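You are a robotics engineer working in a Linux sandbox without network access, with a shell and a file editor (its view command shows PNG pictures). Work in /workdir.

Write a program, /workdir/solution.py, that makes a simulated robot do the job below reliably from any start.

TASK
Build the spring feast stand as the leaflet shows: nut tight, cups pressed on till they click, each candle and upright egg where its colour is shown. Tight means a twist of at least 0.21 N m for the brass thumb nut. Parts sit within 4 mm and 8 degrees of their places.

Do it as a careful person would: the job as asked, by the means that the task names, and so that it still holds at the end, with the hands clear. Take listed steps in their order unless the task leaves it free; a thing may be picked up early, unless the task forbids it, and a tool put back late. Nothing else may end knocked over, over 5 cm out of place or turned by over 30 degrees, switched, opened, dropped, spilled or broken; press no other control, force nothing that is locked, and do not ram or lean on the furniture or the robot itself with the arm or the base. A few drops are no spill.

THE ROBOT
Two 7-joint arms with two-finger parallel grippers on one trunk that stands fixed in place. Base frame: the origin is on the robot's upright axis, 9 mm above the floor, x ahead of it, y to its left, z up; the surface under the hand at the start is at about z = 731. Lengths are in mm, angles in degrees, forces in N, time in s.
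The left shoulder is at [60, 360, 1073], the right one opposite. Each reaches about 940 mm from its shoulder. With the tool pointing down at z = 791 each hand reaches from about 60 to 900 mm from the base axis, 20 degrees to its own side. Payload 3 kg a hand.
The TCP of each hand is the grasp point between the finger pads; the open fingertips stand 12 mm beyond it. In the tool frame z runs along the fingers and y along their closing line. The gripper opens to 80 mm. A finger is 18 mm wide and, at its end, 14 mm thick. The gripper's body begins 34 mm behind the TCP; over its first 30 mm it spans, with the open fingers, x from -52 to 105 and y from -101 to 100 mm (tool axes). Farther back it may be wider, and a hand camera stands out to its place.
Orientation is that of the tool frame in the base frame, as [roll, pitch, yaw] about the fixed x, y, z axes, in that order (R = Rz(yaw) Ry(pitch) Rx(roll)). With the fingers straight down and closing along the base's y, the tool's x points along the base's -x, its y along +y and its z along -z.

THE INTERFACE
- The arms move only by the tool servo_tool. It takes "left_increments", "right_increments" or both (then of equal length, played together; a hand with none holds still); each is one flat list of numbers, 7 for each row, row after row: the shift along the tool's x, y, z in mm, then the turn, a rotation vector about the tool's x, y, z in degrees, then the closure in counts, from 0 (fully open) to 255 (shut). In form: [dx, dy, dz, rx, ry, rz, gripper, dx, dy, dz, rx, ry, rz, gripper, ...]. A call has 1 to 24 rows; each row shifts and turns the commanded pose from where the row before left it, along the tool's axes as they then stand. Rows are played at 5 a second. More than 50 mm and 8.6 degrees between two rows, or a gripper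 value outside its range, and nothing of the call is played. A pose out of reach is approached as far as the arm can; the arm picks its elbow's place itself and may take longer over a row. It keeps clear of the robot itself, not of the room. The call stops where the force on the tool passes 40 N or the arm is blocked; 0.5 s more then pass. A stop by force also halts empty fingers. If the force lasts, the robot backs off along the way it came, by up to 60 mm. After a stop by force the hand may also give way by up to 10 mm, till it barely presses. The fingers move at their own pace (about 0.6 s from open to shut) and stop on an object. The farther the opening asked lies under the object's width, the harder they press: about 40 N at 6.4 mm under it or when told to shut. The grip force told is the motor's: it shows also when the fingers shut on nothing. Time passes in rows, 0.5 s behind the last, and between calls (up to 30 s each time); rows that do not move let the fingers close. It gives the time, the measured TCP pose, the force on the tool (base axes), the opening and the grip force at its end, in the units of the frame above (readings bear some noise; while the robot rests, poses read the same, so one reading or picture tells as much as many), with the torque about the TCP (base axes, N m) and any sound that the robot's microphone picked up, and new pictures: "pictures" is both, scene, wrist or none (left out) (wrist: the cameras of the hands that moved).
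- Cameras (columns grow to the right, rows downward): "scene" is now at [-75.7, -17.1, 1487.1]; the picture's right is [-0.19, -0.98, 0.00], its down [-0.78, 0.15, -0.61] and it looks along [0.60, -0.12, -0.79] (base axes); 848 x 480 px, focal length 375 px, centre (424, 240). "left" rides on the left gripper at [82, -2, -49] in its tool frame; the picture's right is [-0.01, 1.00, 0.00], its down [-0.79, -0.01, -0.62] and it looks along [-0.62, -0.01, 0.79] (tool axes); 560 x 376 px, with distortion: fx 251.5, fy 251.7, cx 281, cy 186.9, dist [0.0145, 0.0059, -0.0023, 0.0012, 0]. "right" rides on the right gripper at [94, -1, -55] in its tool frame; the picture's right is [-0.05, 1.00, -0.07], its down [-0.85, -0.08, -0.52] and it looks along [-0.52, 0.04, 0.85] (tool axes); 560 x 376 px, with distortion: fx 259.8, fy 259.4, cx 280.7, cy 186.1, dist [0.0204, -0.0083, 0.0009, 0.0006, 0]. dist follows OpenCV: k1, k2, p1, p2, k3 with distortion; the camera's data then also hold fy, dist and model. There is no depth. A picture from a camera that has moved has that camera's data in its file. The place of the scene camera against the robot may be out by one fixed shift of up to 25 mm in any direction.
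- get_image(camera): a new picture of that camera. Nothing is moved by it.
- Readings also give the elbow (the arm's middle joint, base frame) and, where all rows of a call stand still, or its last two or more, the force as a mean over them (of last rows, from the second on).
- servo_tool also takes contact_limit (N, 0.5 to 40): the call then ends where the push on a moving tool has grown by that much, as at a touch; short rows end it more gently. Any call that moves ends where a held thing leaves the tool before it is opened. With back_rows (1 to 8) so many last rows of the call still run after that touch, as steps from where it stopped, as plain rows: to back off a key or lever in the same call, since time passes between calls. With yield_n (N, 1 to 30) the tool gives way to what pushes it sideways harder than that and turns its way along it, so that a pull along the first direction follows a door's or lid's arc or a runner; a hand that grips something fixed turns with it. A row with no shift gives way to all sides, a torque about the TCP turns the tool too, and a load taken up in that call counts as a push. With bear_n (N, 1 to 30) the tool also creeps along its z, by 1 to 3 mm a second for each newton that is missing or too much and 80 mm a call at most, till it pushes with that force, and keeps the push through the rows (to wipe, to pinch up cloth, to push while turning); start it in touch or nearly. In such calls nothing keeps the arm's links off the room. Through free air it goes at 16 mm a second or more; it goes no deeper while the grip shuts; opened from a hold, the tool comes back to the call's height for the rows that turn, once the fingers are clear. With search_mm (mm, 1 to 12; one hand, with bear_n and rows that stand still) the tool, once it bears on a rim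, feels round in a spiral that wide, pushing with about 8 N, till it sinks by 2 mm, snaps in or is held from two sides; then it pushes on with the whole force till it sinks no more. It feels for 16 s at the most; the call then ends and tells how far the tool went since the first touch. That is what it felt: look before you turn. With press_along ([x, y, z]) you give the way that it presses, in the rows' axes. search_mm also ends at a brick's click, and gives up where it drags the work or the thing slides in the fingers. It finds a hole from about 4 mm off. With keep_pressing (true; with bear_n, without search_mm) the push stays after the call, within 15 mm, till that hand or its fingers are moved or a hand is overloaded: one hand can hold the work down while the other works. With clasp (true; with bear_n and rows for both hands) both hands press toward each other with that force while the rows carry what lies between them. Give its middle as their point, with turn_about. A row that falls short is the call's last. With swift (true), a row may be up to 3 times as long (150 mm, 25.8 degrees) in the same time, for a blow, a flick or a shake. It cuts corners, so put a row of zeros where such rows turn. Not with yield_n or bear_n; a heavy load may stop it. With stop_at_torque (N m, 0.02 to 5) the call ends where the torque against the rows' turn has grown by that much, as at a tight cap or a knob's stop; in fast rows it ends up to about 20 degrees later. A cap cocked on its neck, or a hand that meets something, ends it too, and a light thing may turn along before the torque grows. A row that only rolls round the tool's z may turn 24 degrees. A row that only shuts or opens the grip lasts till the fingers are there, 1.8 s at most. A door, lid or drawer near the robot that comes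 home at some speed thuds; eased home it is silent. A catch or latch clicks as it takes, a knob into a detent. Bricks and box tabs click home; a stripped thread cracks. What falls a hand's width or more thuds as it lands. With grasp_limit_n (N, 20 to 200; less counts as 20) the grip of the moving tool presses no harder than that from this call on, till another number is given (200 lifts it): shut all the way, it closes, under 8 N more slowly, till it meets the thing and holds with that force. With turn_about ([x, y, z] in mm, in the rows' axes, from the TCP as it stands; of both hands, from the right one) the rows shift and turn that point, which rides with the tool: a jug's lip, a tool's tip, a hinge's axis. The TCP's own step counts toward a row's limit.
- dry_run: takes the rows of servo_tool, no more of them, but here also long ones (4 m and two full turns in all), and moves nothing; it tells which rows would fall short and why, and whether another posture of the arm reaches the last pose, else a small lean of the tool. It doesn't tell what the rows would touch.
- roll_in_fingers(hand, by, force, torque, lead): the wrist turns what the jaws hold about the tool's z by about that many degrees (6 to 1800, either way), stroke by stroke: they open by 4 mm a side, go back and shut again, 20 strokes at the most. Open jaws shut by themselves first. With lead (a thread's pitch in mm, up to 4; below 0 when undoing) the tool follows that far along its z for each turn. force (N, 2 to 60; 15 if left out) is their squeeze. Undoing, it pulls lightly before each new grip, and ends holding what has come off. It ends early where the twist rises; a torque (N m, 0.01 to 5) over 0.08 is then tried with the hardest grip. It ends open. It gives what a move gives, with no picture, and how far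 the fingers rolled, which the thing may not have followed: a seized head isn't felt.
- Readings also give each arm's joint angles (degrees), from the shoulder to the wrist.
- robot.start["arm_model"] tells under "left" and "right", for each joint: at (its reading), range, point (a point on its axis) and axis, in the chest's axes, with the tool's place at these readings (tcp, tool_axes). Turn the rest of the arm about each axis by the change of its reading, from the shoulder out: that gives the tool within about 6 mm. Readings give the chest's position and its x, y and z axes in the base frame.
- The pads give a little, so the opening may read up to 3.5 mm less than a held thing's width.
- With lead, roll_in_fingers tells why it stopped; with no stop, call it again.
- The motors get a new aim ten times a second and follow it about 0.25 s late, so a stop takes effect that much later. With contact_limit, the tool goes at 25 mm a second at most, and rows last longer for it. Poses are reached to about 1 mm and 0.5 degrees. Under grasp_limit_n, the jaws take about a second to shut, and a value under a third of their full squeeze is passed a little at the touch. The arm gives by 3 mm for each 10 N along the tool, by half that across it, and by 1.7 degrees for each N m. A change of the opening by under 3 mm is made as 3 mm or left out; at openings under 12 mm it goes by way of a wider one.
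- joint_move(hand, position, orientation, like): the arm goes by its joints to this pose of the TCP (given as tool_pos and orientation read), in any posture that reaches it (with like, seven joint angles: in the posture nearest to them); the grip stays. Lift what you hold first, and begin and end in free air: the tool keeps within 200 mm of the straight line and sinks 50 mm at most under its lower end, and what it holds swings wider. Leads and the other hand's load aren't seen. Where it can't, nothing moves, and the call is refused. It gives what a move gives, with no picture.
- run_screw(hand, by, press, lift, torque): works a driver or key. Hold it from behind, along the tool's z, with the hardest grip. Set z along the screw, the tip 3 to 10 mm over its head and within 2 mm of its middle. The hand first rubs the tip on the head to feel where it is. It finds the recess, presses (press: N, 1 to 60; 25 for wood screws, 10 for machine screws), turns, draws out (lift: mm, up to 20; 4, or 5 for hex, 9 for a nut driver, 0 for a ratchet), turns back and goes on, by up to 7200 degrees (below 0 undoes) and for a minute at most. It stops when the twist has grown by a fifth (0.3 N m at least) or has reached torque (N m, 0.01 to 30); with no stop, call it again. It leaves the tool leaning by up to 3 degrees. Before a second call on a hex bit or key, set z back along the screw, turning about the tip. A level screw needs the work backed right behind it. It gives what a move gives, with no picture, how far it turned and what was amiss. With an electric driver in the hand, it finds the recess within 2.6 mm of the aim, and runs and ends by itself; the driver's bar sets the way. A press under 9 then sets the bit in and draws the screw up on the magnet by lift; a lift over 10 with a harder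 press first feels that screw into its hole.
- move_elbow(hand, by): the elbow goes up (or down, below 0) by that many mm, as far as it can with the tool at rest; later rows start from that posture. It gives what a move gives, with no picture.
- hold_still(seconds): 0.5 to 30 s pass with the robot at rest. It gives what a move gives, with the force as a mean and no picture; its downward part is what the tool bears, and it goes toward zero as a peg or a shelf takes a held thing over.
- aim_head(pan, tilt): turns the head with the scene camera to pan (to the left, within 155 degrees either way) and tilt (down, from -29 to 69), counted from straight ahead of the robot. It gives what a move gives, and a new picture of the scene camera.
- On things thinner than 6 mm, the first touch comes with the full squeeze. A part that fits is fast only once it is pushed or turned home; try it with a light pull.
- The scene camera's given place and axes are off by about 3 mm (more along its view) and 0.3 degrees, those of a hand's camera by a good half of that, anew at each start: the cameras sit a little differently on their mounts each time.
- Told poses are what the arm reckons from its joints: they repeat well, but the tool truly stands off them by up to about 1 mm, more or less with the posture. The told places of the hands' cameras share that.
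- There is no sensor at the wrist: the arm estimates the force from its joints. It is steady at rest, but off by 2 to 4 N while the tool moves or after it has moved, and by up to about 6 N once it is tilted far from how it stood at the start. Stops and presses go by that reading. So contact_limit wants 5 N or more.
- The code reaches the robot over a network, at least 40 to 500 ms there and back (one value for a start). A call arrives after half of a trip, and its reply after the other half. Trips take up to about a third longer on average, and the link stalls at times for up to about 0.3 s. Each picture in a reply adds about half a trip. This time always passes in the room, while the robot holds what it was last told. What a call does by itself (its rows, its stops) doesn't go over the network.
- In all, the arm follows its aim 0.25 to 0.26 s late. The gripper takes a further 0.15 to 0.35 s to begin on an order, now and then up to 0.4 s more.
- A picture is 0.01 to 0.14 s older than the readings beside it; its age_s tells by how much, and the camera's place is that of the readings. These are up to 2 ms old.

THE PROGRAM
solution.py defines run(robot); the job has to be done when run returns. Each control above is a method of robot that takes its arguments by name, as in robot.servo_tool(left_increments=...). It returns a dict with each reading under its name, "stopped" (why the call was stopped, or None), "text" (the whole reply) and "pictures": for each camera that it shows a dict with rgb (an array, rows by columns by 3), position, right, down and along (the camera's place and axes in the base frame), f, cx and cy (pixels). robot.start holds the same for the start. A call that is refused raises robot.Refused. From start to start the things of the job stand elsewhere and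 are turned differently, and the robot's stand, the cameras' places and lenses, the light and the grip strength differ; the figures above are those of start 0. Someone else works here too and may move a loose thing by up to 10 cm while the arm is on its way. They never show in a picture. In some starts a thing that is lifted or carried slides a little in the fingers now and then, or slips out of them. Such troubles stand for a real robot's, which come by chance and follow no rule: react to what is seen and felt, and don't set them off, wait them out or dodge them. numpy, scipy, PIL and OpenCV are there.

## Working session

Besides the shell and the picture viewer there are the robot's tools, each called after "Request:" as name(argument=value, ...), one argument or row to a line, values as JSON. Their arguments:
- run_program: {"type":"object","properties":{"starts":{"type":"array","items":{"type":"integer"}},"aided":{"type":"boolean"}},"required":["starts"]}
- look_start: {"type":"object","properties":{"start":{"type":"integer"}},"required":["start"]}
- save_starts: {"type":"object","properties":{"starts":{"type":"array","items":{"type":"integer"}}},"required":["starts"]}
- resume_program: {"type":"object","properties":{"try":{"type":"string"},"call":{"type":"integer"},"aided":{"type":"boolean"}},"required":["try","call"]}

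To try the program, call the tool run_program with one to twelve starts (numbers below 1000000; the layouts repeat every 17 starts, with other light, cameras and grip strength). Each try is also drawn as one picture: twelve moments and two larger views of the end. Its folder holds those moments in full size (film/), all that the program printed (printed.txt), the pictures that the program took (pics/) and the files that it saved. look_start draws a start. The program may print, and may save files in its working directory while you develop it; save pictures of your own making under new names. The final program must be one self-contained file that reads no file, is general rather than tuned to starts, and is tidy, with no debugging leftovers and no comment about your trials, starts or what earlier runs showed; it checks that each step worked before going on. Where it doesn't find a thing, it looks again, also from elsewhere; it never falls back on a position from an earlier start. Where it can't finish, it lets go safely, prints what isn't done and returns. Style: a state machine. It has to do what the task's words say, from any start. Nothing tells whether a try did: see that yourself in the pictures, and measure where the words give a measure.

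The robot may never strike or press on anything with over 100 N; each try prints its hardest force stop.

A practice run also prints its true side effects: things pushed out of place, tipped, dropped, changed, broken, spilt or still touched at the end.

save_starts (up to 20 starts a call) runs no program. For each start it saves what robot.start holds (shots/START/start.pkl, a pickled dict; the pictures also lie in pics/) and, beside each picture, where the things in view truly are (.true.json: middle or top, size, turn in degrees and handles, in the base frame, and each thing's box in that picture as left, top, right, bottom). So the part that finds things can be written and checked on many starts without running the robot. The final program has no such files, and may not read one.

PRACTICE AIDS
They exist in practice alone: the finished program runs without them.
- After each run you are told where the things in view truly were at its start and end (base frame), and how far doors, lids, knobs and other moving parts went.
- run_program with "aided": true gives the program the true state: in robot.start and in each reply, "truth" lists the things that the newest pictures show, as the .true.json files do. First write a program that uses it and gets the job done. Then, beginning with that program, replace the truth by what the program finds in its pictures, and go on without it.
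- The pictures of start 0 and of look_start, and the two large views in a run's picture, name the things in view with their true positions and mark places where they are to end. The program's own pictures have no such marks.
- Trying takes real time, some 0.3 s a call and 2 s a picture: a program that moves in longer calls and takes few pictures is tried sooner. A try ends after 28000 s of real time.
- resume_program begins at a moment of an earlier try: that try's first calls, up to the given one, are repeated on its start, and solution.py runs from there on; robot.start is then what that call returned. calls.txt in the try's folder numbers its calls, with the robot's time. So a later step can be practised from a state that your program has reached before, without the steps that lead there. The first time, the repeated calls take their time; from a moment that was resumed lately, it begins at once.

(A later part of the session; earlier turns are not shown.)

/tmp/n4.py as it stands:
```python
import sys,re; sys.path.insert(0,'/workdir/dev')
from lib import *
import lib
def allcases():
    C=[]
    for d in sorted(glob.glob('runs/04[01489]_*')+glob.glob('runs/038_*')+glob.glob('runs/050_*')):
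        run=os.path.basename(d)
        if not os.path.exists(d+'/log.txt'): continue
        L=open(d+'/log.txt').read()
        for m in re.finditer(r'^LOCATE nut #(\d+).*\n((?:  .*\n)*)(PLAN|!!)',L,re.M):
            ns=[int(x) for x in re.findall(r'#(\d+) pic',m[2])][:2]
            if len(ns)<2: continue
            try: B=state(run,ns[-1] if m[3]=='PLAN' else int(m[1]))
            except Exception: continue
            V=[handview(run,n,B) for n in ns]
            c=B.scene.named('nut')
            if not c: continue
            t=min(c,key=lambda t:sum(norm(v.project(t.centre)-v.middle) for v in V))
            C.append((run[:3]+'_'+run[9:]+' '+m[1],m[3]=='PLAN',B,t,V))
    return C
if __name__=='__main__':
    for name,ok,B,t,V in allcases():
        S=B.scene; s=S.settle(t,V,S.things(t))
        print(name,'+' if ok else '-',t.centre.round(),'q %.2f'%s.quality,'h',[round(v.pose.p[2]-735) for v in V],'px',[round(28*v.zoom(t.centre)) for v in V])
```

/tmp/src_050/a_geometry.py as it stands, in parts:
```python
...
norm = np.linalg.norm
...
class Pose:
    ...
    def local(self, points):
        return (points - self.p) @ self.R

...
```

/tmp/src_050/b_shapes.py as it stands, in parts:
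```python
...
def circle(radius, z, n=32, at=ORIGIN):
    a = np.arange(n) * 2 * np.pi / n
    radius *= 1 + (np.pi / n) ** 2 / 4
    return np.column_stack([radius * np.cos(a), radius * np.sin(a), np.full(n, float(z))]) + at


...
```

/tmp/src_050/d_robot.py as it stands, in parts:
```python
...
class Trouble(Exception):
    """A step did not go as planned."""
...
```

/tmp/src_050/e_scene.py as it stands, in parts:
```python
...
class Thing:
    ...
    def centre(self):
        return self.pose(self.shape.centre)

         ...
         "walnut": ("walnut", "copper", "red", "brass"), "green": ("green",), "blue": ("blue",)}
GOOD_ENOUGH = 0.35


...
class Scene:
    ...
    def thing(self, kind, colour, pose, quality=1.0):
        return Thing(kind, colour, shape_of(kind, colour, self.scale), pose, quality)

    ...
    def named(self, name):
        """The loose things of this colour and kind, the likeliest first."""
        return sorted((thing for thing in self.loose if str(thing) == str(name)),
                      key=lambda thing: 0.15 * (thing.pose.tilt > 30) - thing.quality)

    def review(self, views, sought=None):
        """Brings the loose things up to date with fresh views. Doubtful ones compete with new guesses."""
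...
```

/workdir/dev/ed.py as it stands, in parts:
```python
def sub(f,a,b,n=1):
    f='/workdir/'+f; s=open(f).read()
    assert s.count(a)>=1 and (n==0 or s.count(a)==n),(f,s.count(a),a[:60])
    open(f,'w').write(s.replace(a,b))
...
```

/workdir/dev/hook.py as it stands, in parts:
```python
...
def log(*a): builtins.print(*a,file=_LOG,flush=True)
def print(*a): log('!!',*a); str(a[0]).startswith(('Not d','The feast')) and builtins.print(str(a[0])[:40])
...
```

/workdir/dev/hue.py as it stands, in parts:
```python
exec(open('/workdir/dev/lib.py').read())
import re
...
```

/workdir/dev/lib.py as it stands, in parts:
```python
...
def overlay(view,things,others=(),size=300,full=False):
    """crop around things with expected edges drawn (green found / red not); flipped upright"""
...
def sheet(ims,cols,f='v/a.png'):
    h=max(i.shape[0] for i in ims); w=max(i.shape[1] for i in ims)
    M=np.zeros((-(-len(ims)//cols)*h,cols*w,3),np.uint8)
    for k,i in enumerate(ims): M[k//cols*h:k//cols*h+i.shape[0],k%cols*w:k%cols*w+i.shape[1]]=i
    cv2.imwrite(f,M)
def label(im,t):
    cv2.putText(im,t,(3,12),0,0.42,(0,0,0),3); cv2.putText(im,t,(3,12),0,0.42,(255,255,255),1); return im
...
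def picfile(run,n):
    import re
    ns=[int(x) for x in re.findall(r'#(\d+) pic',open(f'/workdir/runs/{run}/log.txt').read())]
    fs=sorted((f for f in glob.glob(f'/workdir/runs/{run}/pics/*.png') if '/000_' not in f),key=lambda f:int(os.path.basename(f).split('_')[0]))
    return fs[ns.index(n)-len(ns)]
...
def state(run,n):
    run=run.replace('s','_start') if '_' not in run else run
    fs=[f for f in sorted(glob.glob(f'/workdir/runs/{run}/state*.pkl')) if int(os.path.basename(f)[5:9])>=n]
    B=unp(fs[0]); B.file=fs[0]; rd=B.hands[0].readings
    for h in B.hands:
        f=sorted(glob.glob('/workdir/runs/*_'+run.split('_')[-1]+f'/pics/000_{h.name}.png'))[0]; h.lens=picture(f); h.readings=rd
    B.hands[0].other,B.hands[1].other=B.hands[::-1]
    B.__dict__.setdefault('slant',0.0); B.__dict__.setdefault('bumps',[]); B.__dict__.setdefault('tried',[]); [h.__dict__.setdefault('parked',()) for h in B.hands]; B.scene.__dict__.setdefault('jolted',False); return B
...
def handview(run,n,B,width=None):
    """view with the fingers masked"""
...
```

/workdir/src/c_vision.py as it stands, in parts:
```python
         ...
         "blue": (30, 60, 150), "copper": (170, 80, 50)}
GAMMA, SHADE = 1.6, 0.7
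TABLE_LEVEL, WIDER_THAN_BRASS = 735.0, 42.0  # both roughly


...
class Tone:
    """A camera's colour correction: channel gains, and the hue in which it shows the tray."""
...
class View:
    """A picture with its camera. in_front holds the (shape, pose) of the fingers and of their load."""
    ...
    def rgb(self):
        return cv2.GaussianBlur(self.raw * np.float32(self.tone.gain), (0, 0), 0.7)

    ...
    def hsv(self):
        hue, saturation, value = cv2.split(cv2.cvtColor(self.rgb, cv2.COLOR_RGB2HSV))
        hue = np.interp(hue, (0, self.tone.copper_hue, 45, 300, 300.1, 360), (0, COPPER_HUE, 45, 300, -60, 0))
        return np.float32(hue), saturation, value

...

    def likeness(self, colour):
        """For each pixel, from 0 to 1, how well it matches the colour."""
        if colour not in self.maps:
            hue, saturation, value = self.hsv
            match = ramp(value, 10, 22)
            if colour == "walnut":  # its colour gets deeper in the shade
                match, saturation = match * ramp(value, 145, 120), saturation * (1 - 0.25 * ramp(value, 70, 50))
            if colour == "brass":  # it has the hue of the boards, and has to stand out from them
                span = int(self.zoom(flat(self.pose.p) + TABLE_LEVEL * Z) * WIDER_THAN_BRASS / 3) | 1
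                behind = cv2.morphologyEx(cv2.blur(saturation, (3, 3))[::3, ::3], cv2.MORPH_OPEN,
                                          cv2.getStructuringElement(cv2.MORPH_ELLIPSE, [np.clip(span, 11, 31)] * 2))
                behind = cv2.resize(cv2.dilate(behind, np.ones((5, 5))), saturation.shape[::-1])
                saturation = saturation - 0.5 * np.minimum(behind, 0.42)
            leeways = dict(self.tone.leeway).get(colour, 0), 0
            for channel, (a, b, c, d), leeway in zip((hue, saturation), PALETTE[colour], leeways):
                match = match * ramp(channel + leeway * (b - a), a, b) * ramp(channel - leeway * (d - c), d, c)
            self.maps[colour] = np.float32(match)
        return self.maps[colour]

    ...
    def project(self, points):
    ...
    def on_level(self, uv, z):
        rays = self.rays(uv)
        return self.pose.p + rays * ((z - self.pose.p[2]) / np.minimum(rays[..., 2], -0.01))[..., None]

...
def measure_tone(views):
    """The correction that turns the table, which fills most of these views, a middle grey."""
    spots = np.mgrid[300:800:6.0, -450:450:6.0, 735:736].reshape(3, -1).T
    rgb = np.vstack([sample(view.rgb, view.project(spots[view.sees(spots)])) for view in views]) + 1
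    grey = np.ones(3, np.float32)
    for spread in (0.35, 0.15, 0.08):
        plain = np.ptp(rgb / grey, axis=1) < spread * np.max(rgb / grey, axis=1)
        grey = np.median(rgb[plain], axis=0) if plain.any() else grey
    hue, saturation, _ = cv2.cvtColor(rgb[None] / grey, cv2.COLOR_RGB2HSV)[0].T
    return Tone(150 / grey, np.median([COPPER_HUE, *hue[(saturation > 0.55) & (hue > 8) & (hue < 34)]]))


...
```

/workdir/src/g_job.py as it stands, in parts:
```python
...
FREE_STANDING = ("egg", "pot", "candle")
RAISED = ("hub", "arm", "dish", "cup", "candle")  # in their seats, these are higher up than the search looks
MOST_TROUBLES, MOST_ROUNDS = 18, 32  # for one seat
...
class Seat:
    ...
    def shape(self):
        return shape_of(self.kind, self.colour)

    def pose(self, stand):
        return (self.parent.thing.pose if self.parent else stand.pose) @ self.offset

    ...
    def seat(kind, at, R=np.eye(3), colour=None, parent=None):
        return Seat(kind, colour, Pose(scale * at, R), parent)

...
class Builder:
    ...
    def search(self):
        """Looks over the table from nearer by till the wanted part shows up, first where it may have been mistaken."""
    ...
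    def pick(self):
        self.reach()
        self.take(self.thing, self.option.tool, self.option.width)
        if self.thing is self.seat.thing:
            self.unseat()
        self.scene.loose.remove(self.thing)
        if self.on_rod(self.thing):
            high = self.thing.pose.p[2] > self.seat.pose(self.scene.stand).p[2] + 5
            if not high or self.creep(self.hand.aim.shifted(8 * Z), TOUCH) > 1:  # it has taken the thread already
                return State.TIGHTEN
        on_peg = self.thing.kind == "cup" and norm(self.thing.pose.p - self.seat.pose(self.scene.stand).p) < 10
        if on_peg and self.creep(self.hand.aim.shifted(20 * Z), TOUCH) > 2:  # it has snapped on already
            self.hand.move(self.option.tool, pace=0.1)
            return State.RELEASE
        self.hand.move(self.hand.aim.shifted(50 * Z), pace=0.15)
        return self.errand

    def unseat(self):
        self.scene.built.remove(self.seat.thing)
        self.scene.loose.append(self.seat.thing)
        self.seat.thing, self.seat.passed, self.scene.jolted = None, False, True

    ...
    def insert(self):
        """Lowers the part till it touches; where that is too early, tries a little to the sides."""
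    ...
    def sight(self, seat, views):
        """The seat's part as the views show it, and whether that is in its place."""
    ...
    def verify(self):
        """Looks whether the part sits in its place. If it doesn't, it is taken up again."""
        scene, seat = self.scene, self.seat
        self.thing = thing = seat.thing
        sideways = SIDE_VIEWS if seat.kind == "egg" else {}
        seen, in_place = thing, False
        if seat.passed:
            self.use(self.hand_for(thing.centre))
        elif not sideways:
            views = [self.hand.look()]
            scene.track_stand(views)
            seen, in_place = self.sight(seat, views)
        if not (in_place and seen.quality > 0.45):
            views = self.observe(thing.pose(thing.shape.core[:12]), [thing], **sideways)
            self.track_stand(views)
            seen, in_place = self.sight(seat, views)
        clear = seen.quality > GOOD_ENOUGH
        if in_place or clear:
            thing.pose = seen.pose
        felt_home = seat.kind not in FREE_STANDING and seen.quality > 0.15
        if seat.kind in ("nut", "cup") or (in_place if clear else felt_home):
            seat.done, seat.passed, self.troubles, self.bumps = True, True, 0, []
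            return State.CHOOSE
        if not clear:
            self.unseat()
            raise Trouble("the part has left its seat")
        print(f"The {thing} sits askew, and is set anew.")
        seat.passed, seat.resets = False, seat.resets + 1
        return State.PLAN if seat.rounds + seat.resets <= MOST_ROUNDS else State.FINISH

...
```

```bash
cd /workdir; sed -i 's/WIDER_THAN_BRASS = 735.0, 42.0/WIDER_THAN_BRASS = 735.0, 52.0/' src/c_vision.py; cat > /tmp/n6.py <<'E'
import sys,re; sys.path.insert(0,'/workdir/dev')
from lib import *
run='050_start95'; B=state(run,224); S=B.scene; seat=B.seat
V=[handview(run,n,B) for n in (220,222,224)]
ideal=replace(seat.thing,pose=seat.pose(S.stand)); ims=[]
for v in V:
    ims.append(label(overlay(v,[ideal],size=300),str(v.n)))
for v in V:
    v2=View.__new__(View); v2.__dict__=dict(v.__dict__); v2.raw=np.repeat(np.uint8(v.likeness('brass')*255)[...,None],3,2); v2.tone=Tone()
    ims.append(overlay(v2,[ideal],size=300))
sheet(ims,3)
seat.thing.pose=ideal.pose
for vs in (V[:1],V[1:]):
    t,ok=B.sight(seat,vs); print(t.quality,t.pose.tilt,ok)
E
python /tmp/n6.py; grep -h "sight arm" runs/0[345]*/log.txt | awk '{print $4,$5}' | sed 's/q//' | awk '{k=$1" "int($2*10)/10; c[k]++} END{for(k in c) print k,c[k]}' | sort; grep "arm sits askew\|hub sits askew\|dish sits askew" runs/0[2345]*/log.txt runs/043*/printed.txt | cut -c1-80
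```

```text
0.29178478984680983 1.5903438151560911 True
0.4468978554560222 17.518589896389678 False
False 0 2
False 0.3 1
False 0.5 1
False 0.6 2
False 0.7 2
False 0.8 1
False 0.9 2
False 1 1
True 0 9
True 0.1 2
True 0.2 2
True 0.3 5
True 0.4 4
True 0.5 8
True 0.6 22
True 0.7 31
True 0.8 58
True 0.9 163
True 1 24
runs/049_start68/log.txt:!! The arm sits askew, and is set anew.
runs/049_start78/log.txt:!! The arm sits askew, and is set anew.
runs/050_start95/log.txt:!! The arm sits askew, and is set anew.
```

View /workdir/v/a.png

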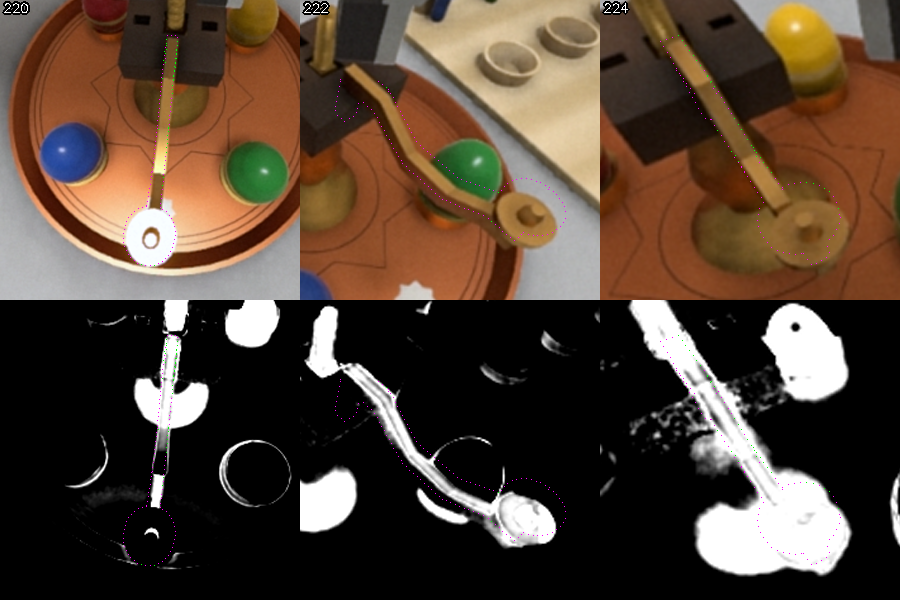

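```bash
cd /workdir; python - <<'E'
import sys; sys.path.insert(0,'dev')
from ed import *
sub('src/g_job.py','''        clear = seen.quality > GOOD_ENOUGH
        if in_place or clear:''','''        clear = seen.quality > (GOOD_ENOUGH if seat.kind in FREE_STANDING else BEYOND_DOUBT)
        if in_place or clear:''')
sub('src/g_job.py','''            self.unseat()
            raise Trouble("the part has left its seat")
''','''            self.unseat()
            for other in self.seats if seat.kind in CROSS else ():
                other.done &= other.kind not in CROSS
            raise Trouble("the part has left its seat")
''')
sub('src/g_job.py','''RAISED = (''','''CROSS = ("hub", "arm")  # where one of these has come off, it may have taken the others along
RAISED = (''')
sub('src/e_scene.py','GOOD_ENOUGH = 0.35\n','GOOD_ENOUGH, BEYOND_DOUBT = 0.35, 0.65  # qualities of a fit\n')
E
cat > /tmp/n7.py <<'E'
import sys,re,collections,copy; sys.path.insert(0,'/workdir/dev')
from lib import *
import lib
tot=collections.Counter(); T=collections.Counter()
for d in sorted(glob.glob('runs/050_*')):
    run=os.path.basename(d); L=open(d+'/log.txt').read()
    ms=list(re.finditer(r'^LOCATE (\w+ candle|cup|\w+ egg) #(\d+).*\n((?:  .*\n)*)(PLAN)',L,re.M))
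    for m in ms[::3]:
        ns=[int(x) for x in re.findall(r'#(\d+) pic',m[3])][:2]
        out=[]
        for w in (1,52):
            B=state(run,ns[-1]); S=B.scene; V=[handview(run,n,B) for n in ns]
            old=[(str(t),t.centre) for t in S.loose]
            lib.WIDER_THAN_BRASS=w; t0=time.time(); S.review(V,B.thing); T[w]+=time.time()-t0
            new=[f'{t} {t.quality:.2f}' for t in S.loose if not any(n==str(t) and norm(c-t.centre)<8 for n,c in old)]
            gone=[n for n,c in old if not any(n==str(t) and norm(c-t.centre)<8 for t in S.loose)]
            tot[w,'new']+=len(new); tot[w,'gone']+=len(gone); out.append((new,gone))
        if out[0]!=out[1]: print(run,m[1],m[2],out)
print(tot,T)
E
time python /tmp/n7.py
```

```text
050_start108 cup 616 [([], []), (['arm 0.47', 'nut 0.81', 'arm 0.39', 'arm 0.54'], [])]
050_start109 yellow egg 112 [([], []), (['arm 0.47', 'nut 0.89'], [])]
050_start109 cup 517 [([], []), (['arm 0.55', 'nut 0.58'], [])]
050_start112 cup 553 [(['arm 0.42'], []), (['arm 0.43', 'arm 0.56', 'arm 0.52'], [])]
050_start112 yellow candle 708 [([], []), (['nut 0.38'], [])]
050_start114 red egg 30 [([], []), (['nut 0.55', 'arm 0.43', 'nut 0.68', 'arm 0.70', 'cup 0.59', 'arm 0.49'], [])]
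050_start114 green egg 149 [([], []), (['nut 0.49'], [])]
050_start75 yellow egg 145 [([], []), (['cup 0.39', 'arm 0.71', 'arm 0.74', 'arm 0.61'], [])]
050_start75 red candle 730 [([], []), (['arm 0.55'], [])]
050_start76 cup 738 [([], []), (['nut 0.63'], [])]
050_start78 yellow egg 110 [([], []), (['yellow candle 0.38', 'arm 0.63', 'arm 0.49', 'arm 0.66', 'arm 0.42', 'arm 0.45'], [])]
050_start81 red egg 30 [([], []), (['nut 0.68', 'nut 0.53'], ['nut'])]
050_start81 cup 579 [(['nut 0.50'], ['nut']), (['nut 0.42'], [])]
050_start81 green candle 680 [([], []), (['nut 0.46'], [])]
050_start83 yellow egg 153 [([], []), (['nut 0.45'], [])]
050_start83 cup 665 [(['arm 0.76'], ['nut', 'nut']), (['arm 0.78'], ['nut'])]
050_start95 green egg 115 [([], []), (['nut 0.55'], [])]
Counter({(52, 'new'): 38, (1, 'gone'): 4, (1, 'new'): 3, (52, 'gone'): 3}) Counter({52: 199.5190553665161, 1: 107.53171396255493})
real	5m11.463s
user	5m5.480s
sys	0m0.854s
```

```bash
cd /workdir; cat > /tmp/n8.py <<'E'
import sys,re,collections,copy; sys.path.insert(0,'/workdir/dev')
from lib import *
import lib
ims=[]
for run,n0 in (('050_start108',616),('050_start109',112),('050_start114',30),('050_start78',110)):
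    L=open(f'runs/{run}/log.txt').read()
    m=re.search(r'^LOCATE .* #%d .*\n((?:  .*\n)*)(PLAN)'%n0,L,re.M); ns=[int(x) for x in re.findall(r'#(\d+) pic',m[1])][:2]
    B=state(run,ns[-1]); v=handview(run,ns[0],B)
    ims.append(cv2.resize(np.uint8(v.rgb.clip(0,255))[...,::-1],(373,250)))
    ims.append(cv2.resize(cv2.applyColorMap(np.uint8(v.hsv[1]*255),cv2.COLORMAP_JET),(373,250)))
    for w in (1,52):
        lib.WIDER_THAN_BRASS=w; v.maps={}; ims.append(cv2.resize(np.repeat(np.uint8(v.likeness('brass')*255)[...,None],3,2),(373,250)))
sheet(ims,4)
E
python /tmp/n8.py
```

```text
(no output)
```

View /workdir/v/a.png

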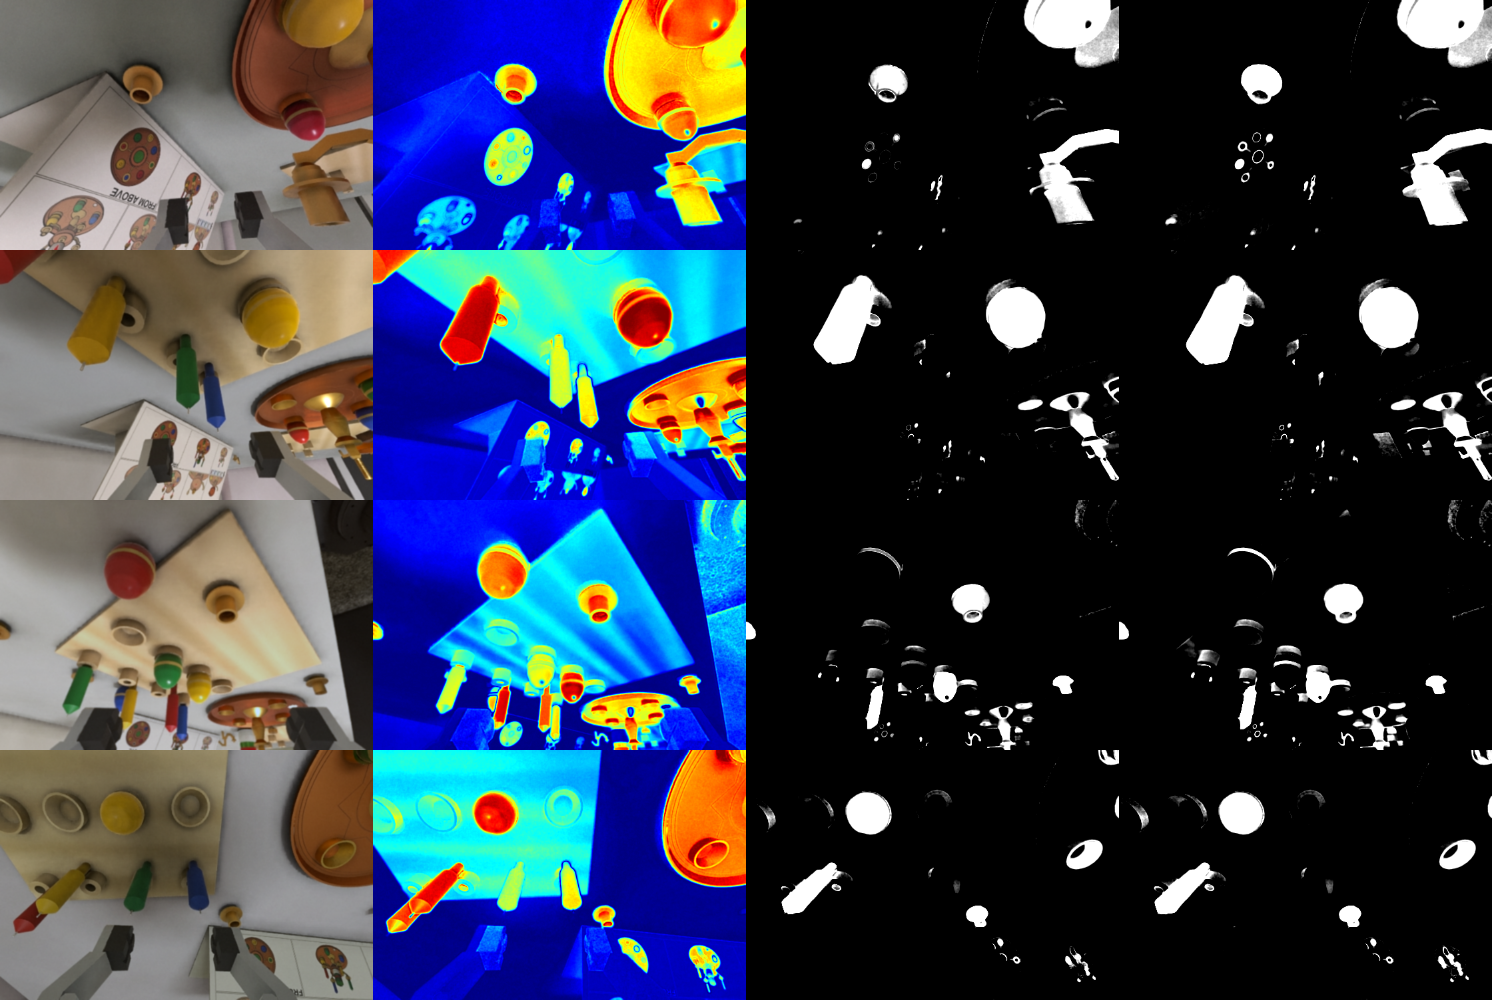

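```bash
cd /workdir; python - <<'E'
import sys; sys.path.insert(0,'dev')
from ed import *
s=open('src/c_vision.py').read()
a=s.index('            if colour == "brass":  # it has the hue'); b=s.index('            leeways = dict(')
s=s[:a]+'''            if colour == "brass":  # it has the hue of the boards, and has to stand out from them
                saturation = saturation - 0.5 * np.minimum(self.backdrop(), 0.42)
'''+s[b:]
s=s.replace('''    def likeness(self, colour):''','''    def backdrop(self):
        """For each pixel, the saturation of the wide surface that it belongs to or stands before."""
        saturation = self.hsv[1]
        wide = cv2.morphologyEx(cv2.blur(saturation, (3, 3))[::3, ::3], cv2.MORPH_OPEN,
                                cv2.getStructuringElement(cv2.MORPH_ELLIPSE, (11, 11)))
        _, labels, stats, _ = cv2.connectedComponentsWithStats(np.pad(np.uint8(wide > 0.25), 1, constant_values=1))
        wide *= stats[labels[1:-1, 1:-1], cv2.CC_STAT_AREA] > 500  # a small island is a part seen from close by
        return cv2.resize(cv2.dilate(wide, np.ones((5, 5))), saturation.shape[::-1])

    def likeness(self, colour):''')
s=s.replace('TABLE_LEVEL, WIDER_THAN_BRASS = 735.0, 52.0  # both roughly\n','')
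open('src/c_vision.py','w').write(s)
E
sed -i 's/for w in (1,52):/for w in (52,):/; s/if out\[0\]!=out\[1\]/if out[0]!=([],[])/' /tmp/n7.py
(python /tmp/n4.py > /tmp/n4_new2.txt &) ; python /tmp/n7.py; sleep 20; paste <(cut -c1-42 /tmp/n4_old.txt) <(grep -o 'q [0-9.]*' /tmp/n4_new.txt) <(grep -o 'q [0-9.]*' /tmp/n4_new2.txt) | awk '{d=$(NF)-$(NF-2); if (d>0.06||d<-0.06||($NF<0.6&&$NF>0.2)) print}'; wc -l /tmp/n4_new2.txt
```

```text
050_start108 cup 616 [(['nut 0.80', 'nut 0.42'], [])]
050_start109 yellow egg 112 [(['nut 0.90'], [])]
050_start112 red egg 29 [([], ['nut'])]
050_start112 cup 553 [(['arm 0.42'], [])]
050_start114 red egg 30 [(['nut 0.54'], [])]
050_start81 cup 579 [(['nut 0.50'], ['nut'])]
050_start83 cup 665 [(['arm 0.76'], ['nut', 'nut'])]
Counter({(52, 'new'): 7, (52, 'gone'): 4}) Counter({52: 117.98230075836182})
038_85 337 + [433. 375. 738.] q 0.51 h [19	q 0.90	q 0.78
038_96 309 + [599. 262. 749.] q 0.78 h [21	q 0.85	q 0.78
038_98 321 + [617.  50. 760.] q 0.64 h [18	q 0.90	q 0.64
038_99 293 - [538. 377. 757.] q 0.23 h [16	q 0.65	q 0.23
038_99 309 + [538. 377. 758.] q 0.72 h [16	q 0.92	q 0.72
038_99 319 + [538. 377. 758.] q 0.70 h [16	q 0.92	q 0.70
038_99 531 - [337.  52. 753.] q 0.33 h [21	q 0.38	q 0.32
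038_99 565 + [497. 100. 861.] q 0.39 h [23	q 0.39	q 0.39
040_92 279 + [276. 191. 756.] q 0.52 h [22	q 0.53	q 0.52
040_95 276 - [300. 271. 738.] q 0.13 h [22	q 0.49	q 0.41
040_95 288 - [300. 271. 737.] q 0.17 h [21	q 0.46	q 0.17
040_95 298 + [300. 271. 738.] q 0.50 h [21	q 0.54	q 0.53
041_103 341 + [336. 215. 750.] q 0.75 h [2	q 0.84	q 0.75
041_104 324 + [342. 299. 737.] q 0.49 h [2	q 0.53	q 0.49
041_113 280 + [600. 262. 749.] q 0.74 h [2	q 0.81	q 0.74
041_115 291 + [618.  51. 760.] q 0.85 h [1	q 0.91	q 0.85
044_126 299 + [275. 190. 755.] q 0.53 h [2	q 0.57	q 0.57
044_126 353 + [283. 138. 756.] q 0.58 h [2	q 0.62	q 0.59
048_64 385 + [617.  50. 760.] q 0.82 h [18	q 0.88	q 0.82
049_66 343 + [318. 274. 750.] q 0.72 h [22	q 0.78	q 0.72
049_78 526 - [300. 272. 738.] q 0.00 h [21	q 0.30	q 0.17
049_78 533 - [ 616. -204.  742.] q 0.04 h 	q 0.16	q 0.04
049_78 560 + [301. 272. 738.] q 0.43 h [20	q 0.46	q 0.43
049_78 578 + [300. 272. 738.] q 0.38 h [22	q 0.46	q 0.38
049_78 603 - [300. 271. 738.] q 0.10 h [15	q 0.69	q 0.60
049_78 632 - [ 612. -201.  744.] q 0.09 h 	q 0.19	q 0.09
049_78 645 - [304. 269. 739.] q 0.08 h [23	q 0.48	q 0.40
050_76 465 - [260. 122. 750.] q 0.20 h [20	q 0.86	q 0.72
050_76 475 - [261. 122. 750.] q 0.09 h [20	q 0.82	q 0.39
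050_76 522 + [261. 121. 750.] q 0.11 h [22	q 0.50	q 0.11
050_78 364 + [301. 271. 739.] q 0.47 h [21	q 0.50	q 0.47
050_78 397 - [662. 541. 738.] q 0.14 h [19	q 0.86	q 0.77
050_78 513 - [587. 565. 738.] q 0.12 h [17	q 0.88	q 0.78
050_78 542 + [587. 564. 739.] q 0.35 h [14	q 0.92	q 0.86
050_83 433 + [318. 275. 750.] q 0.79 h [21	q 0.90	q 0.79
116 /tmp/n4_new2.txt
```

```bash
cd /workdir; cat > /tmp/n8.py <<'E'
import sys,re,collections,copy; sys.path.insert(0,'/workdir/dev')
from lib import *
import lib
ims=[]
for run,n0 in (('050_start108',616),('050_start109',112),('050_start114',30),('038_start99',293)):
    L=open(f'runs/{run}/log.txt').read()
    m=re.search(r'^LOCATE .* #%d .*\n((?:  .*\n)*)(PLAN|!!)'%n0,L,re.M); ns=[int(x) for x in re.findall(r'#(\d+) pic',m[1])][:2]
    B=state(run,n0); V=[handview(run,n,B) for n in ns]; S=B.scene; old=list(S.loose); S.review(V)
    print(run,[(t.centre.round(),round(t.quality,2),t in old) for t in S.named('nut')])
    for v in V:
        im=np.uint8(v.rgb.clip(0,255))[...,::-1].copy()
        for t in S.named('nut'): cv2.circle(im,tuple(int(x) for x in v.project(t.centre).clip(-999,999)),25,(255,0,255),1)
        ims.append(cv2.resize(im,(373,250)))
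        ims.append(cv2.resize(np.uint8(np.dstack([v.backdrop()*400,v.likeness('brass')*255,v.likeness('brass')*255]).clip(0,255)),(373,250)))
sheet(ims,4)
E
python /tmp/n8.py
```

```text
050_start108 [(array([564., 262., 760.]), 0.8, False), (array([553., 345., 765.]), 0.42, False)]
050_start109 [(array([532., 327., 763.]), 0.88, False), (array([543., 469., 764.]), 0.77, False), (array([276., 189., 757.]), 0.39, True)]
050_start114 [(array([582., 164., 744.]), 0.9, True), (array([ 675., -286.,  746.]), 0.66, False), (array([ 684., -351.,  743.]), 0.5, False), (array([871., 312., 743.]), 0.5, True), (array([650., 403., 747.]), 0.43, True)]
038_start99 []
```

View /workdir/v/a.png

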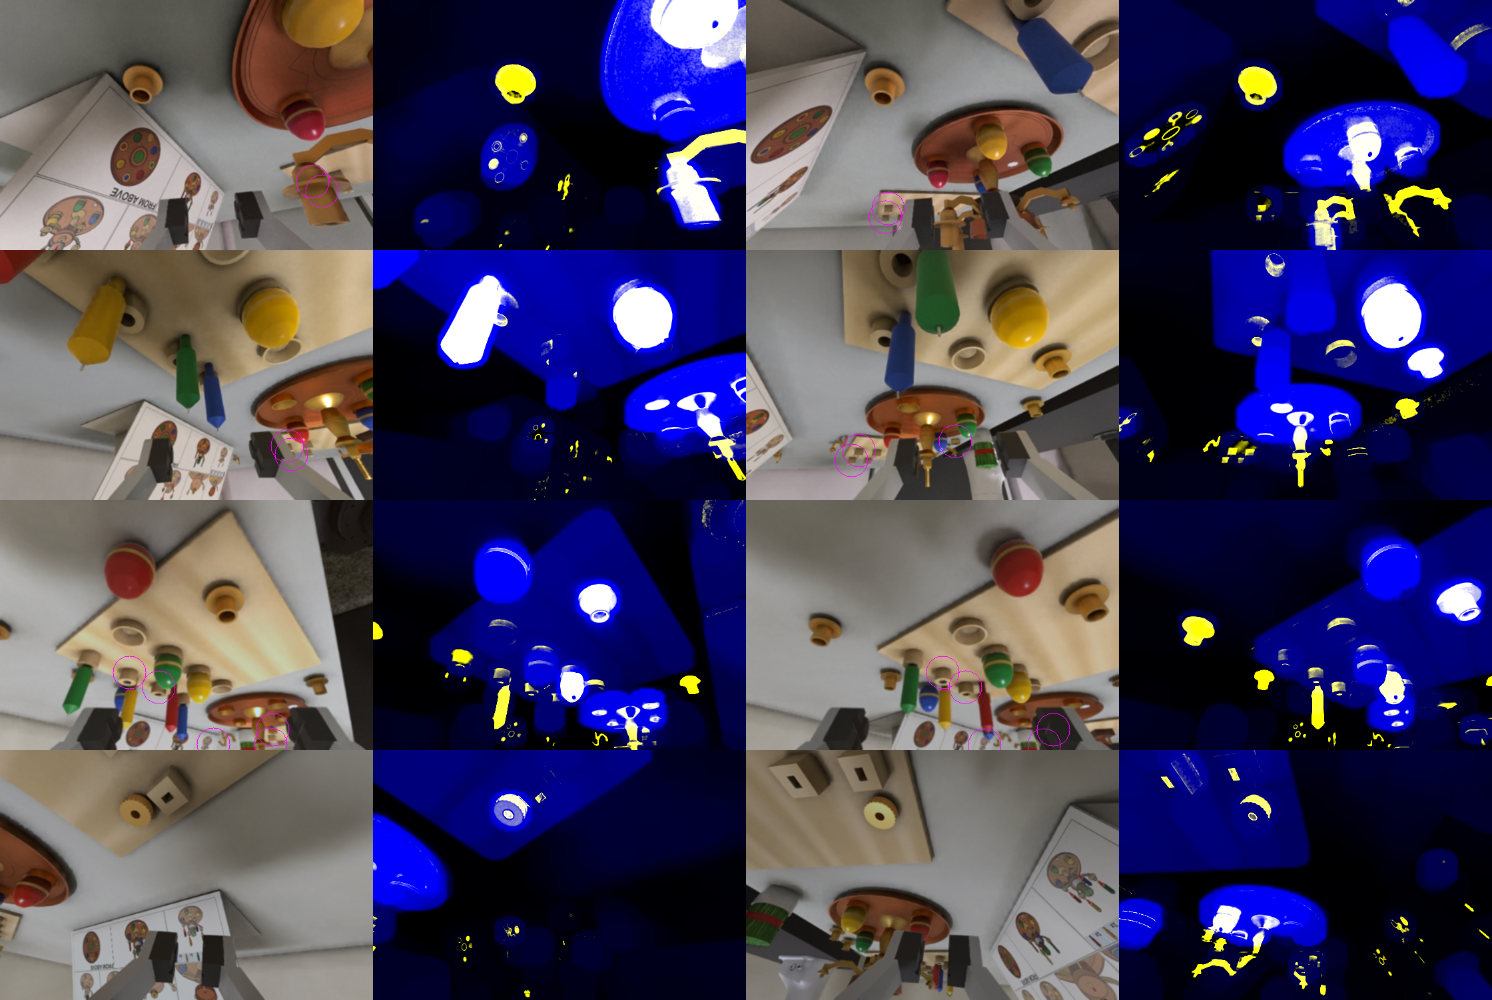

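```bash
cd /workdir; python - <<'E'
s=open('src/c_vision.py').read()
a=s.index('        saturation = self.hsv[1]\n        wide = '); b=s.index('    def likeness(self, colour):')
s=s[:a]+'''        saturation = cv2.blur(self.hsv[1], (3, 3))[::3, ::3]
        near, far = (cv2.morphologyEx(saturation, cv2.MORPH_OPEN, cv2.getStructuringElement(cv2.MORPH_ELLIPSE, (k, k)))
                     for k in (17, 11))
        depth = self.pose.local(self.on_level(3 * np.dstack(np.indices(near.shape)[::-1]), ROUGH_LEVEL))[..., 2]
        return cv2.resize(cv2.dilate(np.where(depth < 260, near, far), np.ones((5, 5))), self.raw.shape[1::-1])

'''+s[b:]
s=s.replace('GAMMA, SHADE = 1.6, 0.7\n','GAMMA, SHADE = 1.6, 0.7\nROUGH_LEVEL = 735  # of the table\n')
s=s.replace('-450:450:6.0, 735:736]','-450:450:6.0, ROUGH_LEVEL:ROUGH_LEVEL + 1]')
open('src/c_vision.py','w').write(s)
E
(python /tmp/n4.py > /tmp/n4_new2.txt &) ; python /tmp/n7.py; sleep 10; paste <(cut -c1-42 /tmp/n4_old.txt) <(grep -o 'q [0-9.]*' /tmp/n4_new.txt) <(grep -o 'q [0-9.]*' /tmp/n4_new2.txt) | awk '{d=$(NF)-$(NF-2); if (d>0.06||d<-0.06||($NF<0.6&&$NF>0.2)) print}'; wc -l /tmp/n4_new2.txt
```

```text
050_start108 cup 616 [(['arm 0.40'], [])]
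050_start112 red egg 29 [([], ['nut'])]
050_start112 cup 553 [(['arm 0.42'], [])]
050_start112 yellow candle 708 [(['nut 0.35'], [])]
050_start114 green egg 149 [(['nut 0.45'], [])]
050_start81 cup 579 [(['nut 0.50'], ['nut'])]
050_start83 yellow egg 153 [(['nut 0.42'], [])]
050_start83 cup 665 [(['arm 0.76'], ['nut', 'nut'])]
Counter({(52, 'new'): 7, (52, 'gone'): 4}) Counter({52: 120.33548951148987})
038_98 321 + [617.  50. 760.] q 0.64 h [18	q 0.90	q 0.64
038_99 293 - [538. 377. 757.] q 0.23 h [16	q 0.65	q 0.23
038_99 309 + [538. 377. 758.] q 0.72 h [16	q 0.92	q 0.76
038_99 531 - [337.  52. 753.] q 0.33 h [21	q 0.38	q 0.31
038_99 565 + [497. 100. 861.] q 0.39 h [23	q 0.39	q 0.39
040_92 279 + [276. 191. 756.] q 0.52 h [22	q 0.53	q 0.53
040_95 276 - [300. 271. 738.] q 0.13 h [22	q 0.49	q 0.50
040_95 288 - [300. 271. 737.] q 0.17 h [21	q 0.46	q 0.46
040_95 298 + [300. 271. 738.] q 0.50 h [21	q 0.54	q 0.54
041_104 324 + [342. 299. 737.] q 0.49 h [2	q 0.53	q 0.53
044_126 299 + [275. 190. 755.] q 0.53 h [2	q 0.57	q 0.58
049_78 526 - [300. 272. 738.] q 0.00 h [21	q 0.30	q 0.30
049_78 560 + [301. 272. 738.] q 0.43 h [20	q 0.46	q 0.46
049_78 578 + [300. 272. 738.] q 0.38 h [22	q 0.46	q 0.46
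049_78 645 - [304. 269. 739.] q 0.08 h [23	q 0.48	q 0.48
050_76 465 - [260. 122. 750.] q 0.20 h [20	q 0.86	q 0.71
050_76 475 - [261. 122. 750.] q 0.09 h [20	q 0.82	q 0.42
050_76 522 + [261. 121. 750.] q 0.11 h [22	q 0.50	q 0.35
050_78 364 + [301. 271. 739.] q 0.47 h [21	q 0.50	q 0.50
050_78 513 - [587. 565. 738.] q 0.12 h [17	q 0.88	q 0.79
050_78 531 - [590. 563. 743.] q 0.19 h [14	q 0.70	q 0.49
050_78 542 + [587. 564. 739.] q 0.35 h [14	q 0.92	q 0.35
116 /tmp/n4_new2.txt
```

```bash
cd /workdir; sed -i 's/for k in (17, 11))/for k in (23, 11))/; s/np.where(depth < 260, near, far)/np.where(depth < 215, near, far)/' src/c_vision.py
(python /tmp/n4.py > /tmp/n4_new2.txt &) ; python /tmp/n7.py; sleep 10; paste <(cut -c1-42 /tmp/n4_old.txt) <(grep -o 'q [0-9.]*' /tmp/n4_new.txt) <(grep -o 'q [0-9.]*' /tmp/n4_new2.txt) | awk '{d=$(NF)-$(NF-2); if (d>0.06||d<-0.06||($NF<0.6&&$NF>0.2)) print}'; wc -l /tmp/n4_new2.txt
```

```text
050_start108 cup 616 [(['arm 0.44'], [])]
050_start112 red egg 29 [([], ['nut'])]
050_start112 cup 553 [(['arm 0.42'], [])]
050_start112 yellow candle 708 [(['nut 0.39'], [])]
050_start75 red candle 730 [(['arm 0.56'], [])]
050_start81 cup 579 [(['nut 0.50'], ['nut'])]
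050_start81 green candle 680 [(['nut 0.46'], [])]
050_start83 cup 665 [(['arm 0.76'], ['nut', 'nut'])]
Counter({(52, 'new'): 7, (52, 'gone'): 4}) Counter({52: 116.5833785533905})
038_87 275 + [342. 299. 738.] q 0.71 h [21	q 0.89	q 0.77
038_99 531 - [337.  52. 753.] q 0.33 h [21	q 0.38	q 0.37
038_99 565 + [497. 100. 861.] q 0.39 h [23	q 0.39	q 0.39
040_92 279 + [276. 191. 756.] q 0.52 h [22	q 0.53	q 0.52
040_94 346 + [443. 394. 746.] q 0.71 h [19	q 0.86	q 0.77
040_95 276 - [300. 271. 738.] q 0.13 h [22	q 0.49	q 0.50
040_95 288 - [300. 271. 737.] q 0.17 h [21	q 0.46	q 0.46
040_95 298 + [300. 271. 738.] q 0.50 h [21	q 0.54	q 0.53
041_104 314 - [342. 298. 738.] q 0.18 h [1	q 0.80	q 0.71
041_104 324 + [342. 299. 737.] q 0.49 h [2	q 0.53	q 0.49
041_113 280 + [600. 262. 749.] q 0.74 h [2	q 0.81	q 0.74
041_117 350 + [318. 275. 750.] q 0.71 h [2	q 0.94	q 0.71
044_123 270 + [358.  21. 742.] q 0.78 h [1	q 0.87	q 0.79
044_123 288 + [361.  23. 741.] q 0.84 h [1	q 0.91	q 0.84
044_126 299 + [275. 190. 755.] q 0.53 h [2	q 0.57	q 0.57
044_126 353 + [283. 138. 756.] q 0.58 h [2	q 0.62	q 0.58
049_66 343 + [318. 274. 750.] q 0.72 h [22	q 0.78	q 0.72
049_66 386 + [ 773. -318.  745.] q 0.69 h 	q 0.93	q 0.85
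049_78 526 - [300. 272. 738.] q 0.00 h [21	q 0.30	q 0.00
049_78 560 + [301. 272. 738.] q 0.43 h [20	q 0.46	q 0.46
049_78 578 + [300. 272. 738.] q 0.38 h [22	q 0.46	q 0.47
049_78 603 - [300. 271. 738.] q 0.10 h [15	q 0.69	q 0.62
049_78 645 - [304. 269. 739.] q 0.08 h [23	q 0.48	q 0.08
050_108 326 + [640. 112. 754.] q 0.55 h [1	q 0.91	q 0.84
050_109 307 + [276. 189. 757.] q 0.83 h [2	q 0.92	q 0.83
050_76 522 + [261. 121. 750.] q 0.11 h [22	q 0.50	q 0.50
050_78 364 + [301. 271. 739.] q 0.47 h [21	q 0.50	q 0.50
050_78 397 - [662. 541. 738.] q 0.14 h [19	q 0.86	q 0.66
050_78 406 - [662. 540. 739.] q 0.31 h [17	q 0.82	q 0.69
050_78 483 - [588. 566. 737.] q 0.33 h [16	q 0.85	q 0.73
050_78 498 - [587. 565. 739.] q 0.30 h [19	q 0.75	q 0.63
116 /tmp/n4_new2.txt
```

```bash
cd /workdir; python - <<'E'
s=open('src/c_vision.py').read()
s=s.replace('''        return cv2.resize(cv2.dilate(np.where(depth < 215, near, far), np.ones((5, 5))), self.raw.shape[1::-1])
''','''        wide = np.where(depth < 245, near, far)  # from close by, even a small part looks wide
        return cv2.resize(cv2.dilate(wide, np.ones((5, 5))), self.raw.shape[1::-1])
''')
open('src/c_vision.py','w').write(s)
E
sed -n 72,86p src/c_vision.py; ./mk final; awk 'length>120' solution.py | wc -l; wc -l solution.py; md5sum solution.py; python -m pyflakes solution.py 2>&1 | head; cp solution.py /tmp/solution_051.py; rm -rf /tmp/src_051; cp -r src /tmp/src_051; df -h /workdir | tail -1
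```

```text
    def covered(self):
        return self.silhouette(self.in_front)

    def backdrop(self):
        """For each pixel, the saturation of the wide surface that it belongs to or stands before."""
        saturation = cv2.blur(self.hsv[1], (3, 3))[::3, ::3]
        near, far = (cv2.morphologyEx(saturation, cv2.MORPH_OPEN, cv2.getStructuringElement(cv2.MORPH_ELLIPSE, (k, k)))
                     for k in (23, 11))
        depth = self.pose.local(self.on_level(3 * np.dstack(np.indices(near.shape)[::-1]), ROUGH_LEVEL))[..., 2]
        wide = np.where(depth < 245, near, far)  # from close by, even a small part looks wide
        return cv2.resize(cv2.dilate(wide, np.ones((5, 5))), self.raw.shape[1::-1])

    def likeness(self, colour):
        """For each pixel, from 0 to 1, how well it matches the colour."""
        if colour not in self.maps:
0
2533 solution.py
6087bbd9bb0c2fd1c365781341d4ad06  solution.py
python3.13: No module named pyflakes
/dev/vda        252G   15G   67G  18% /
```

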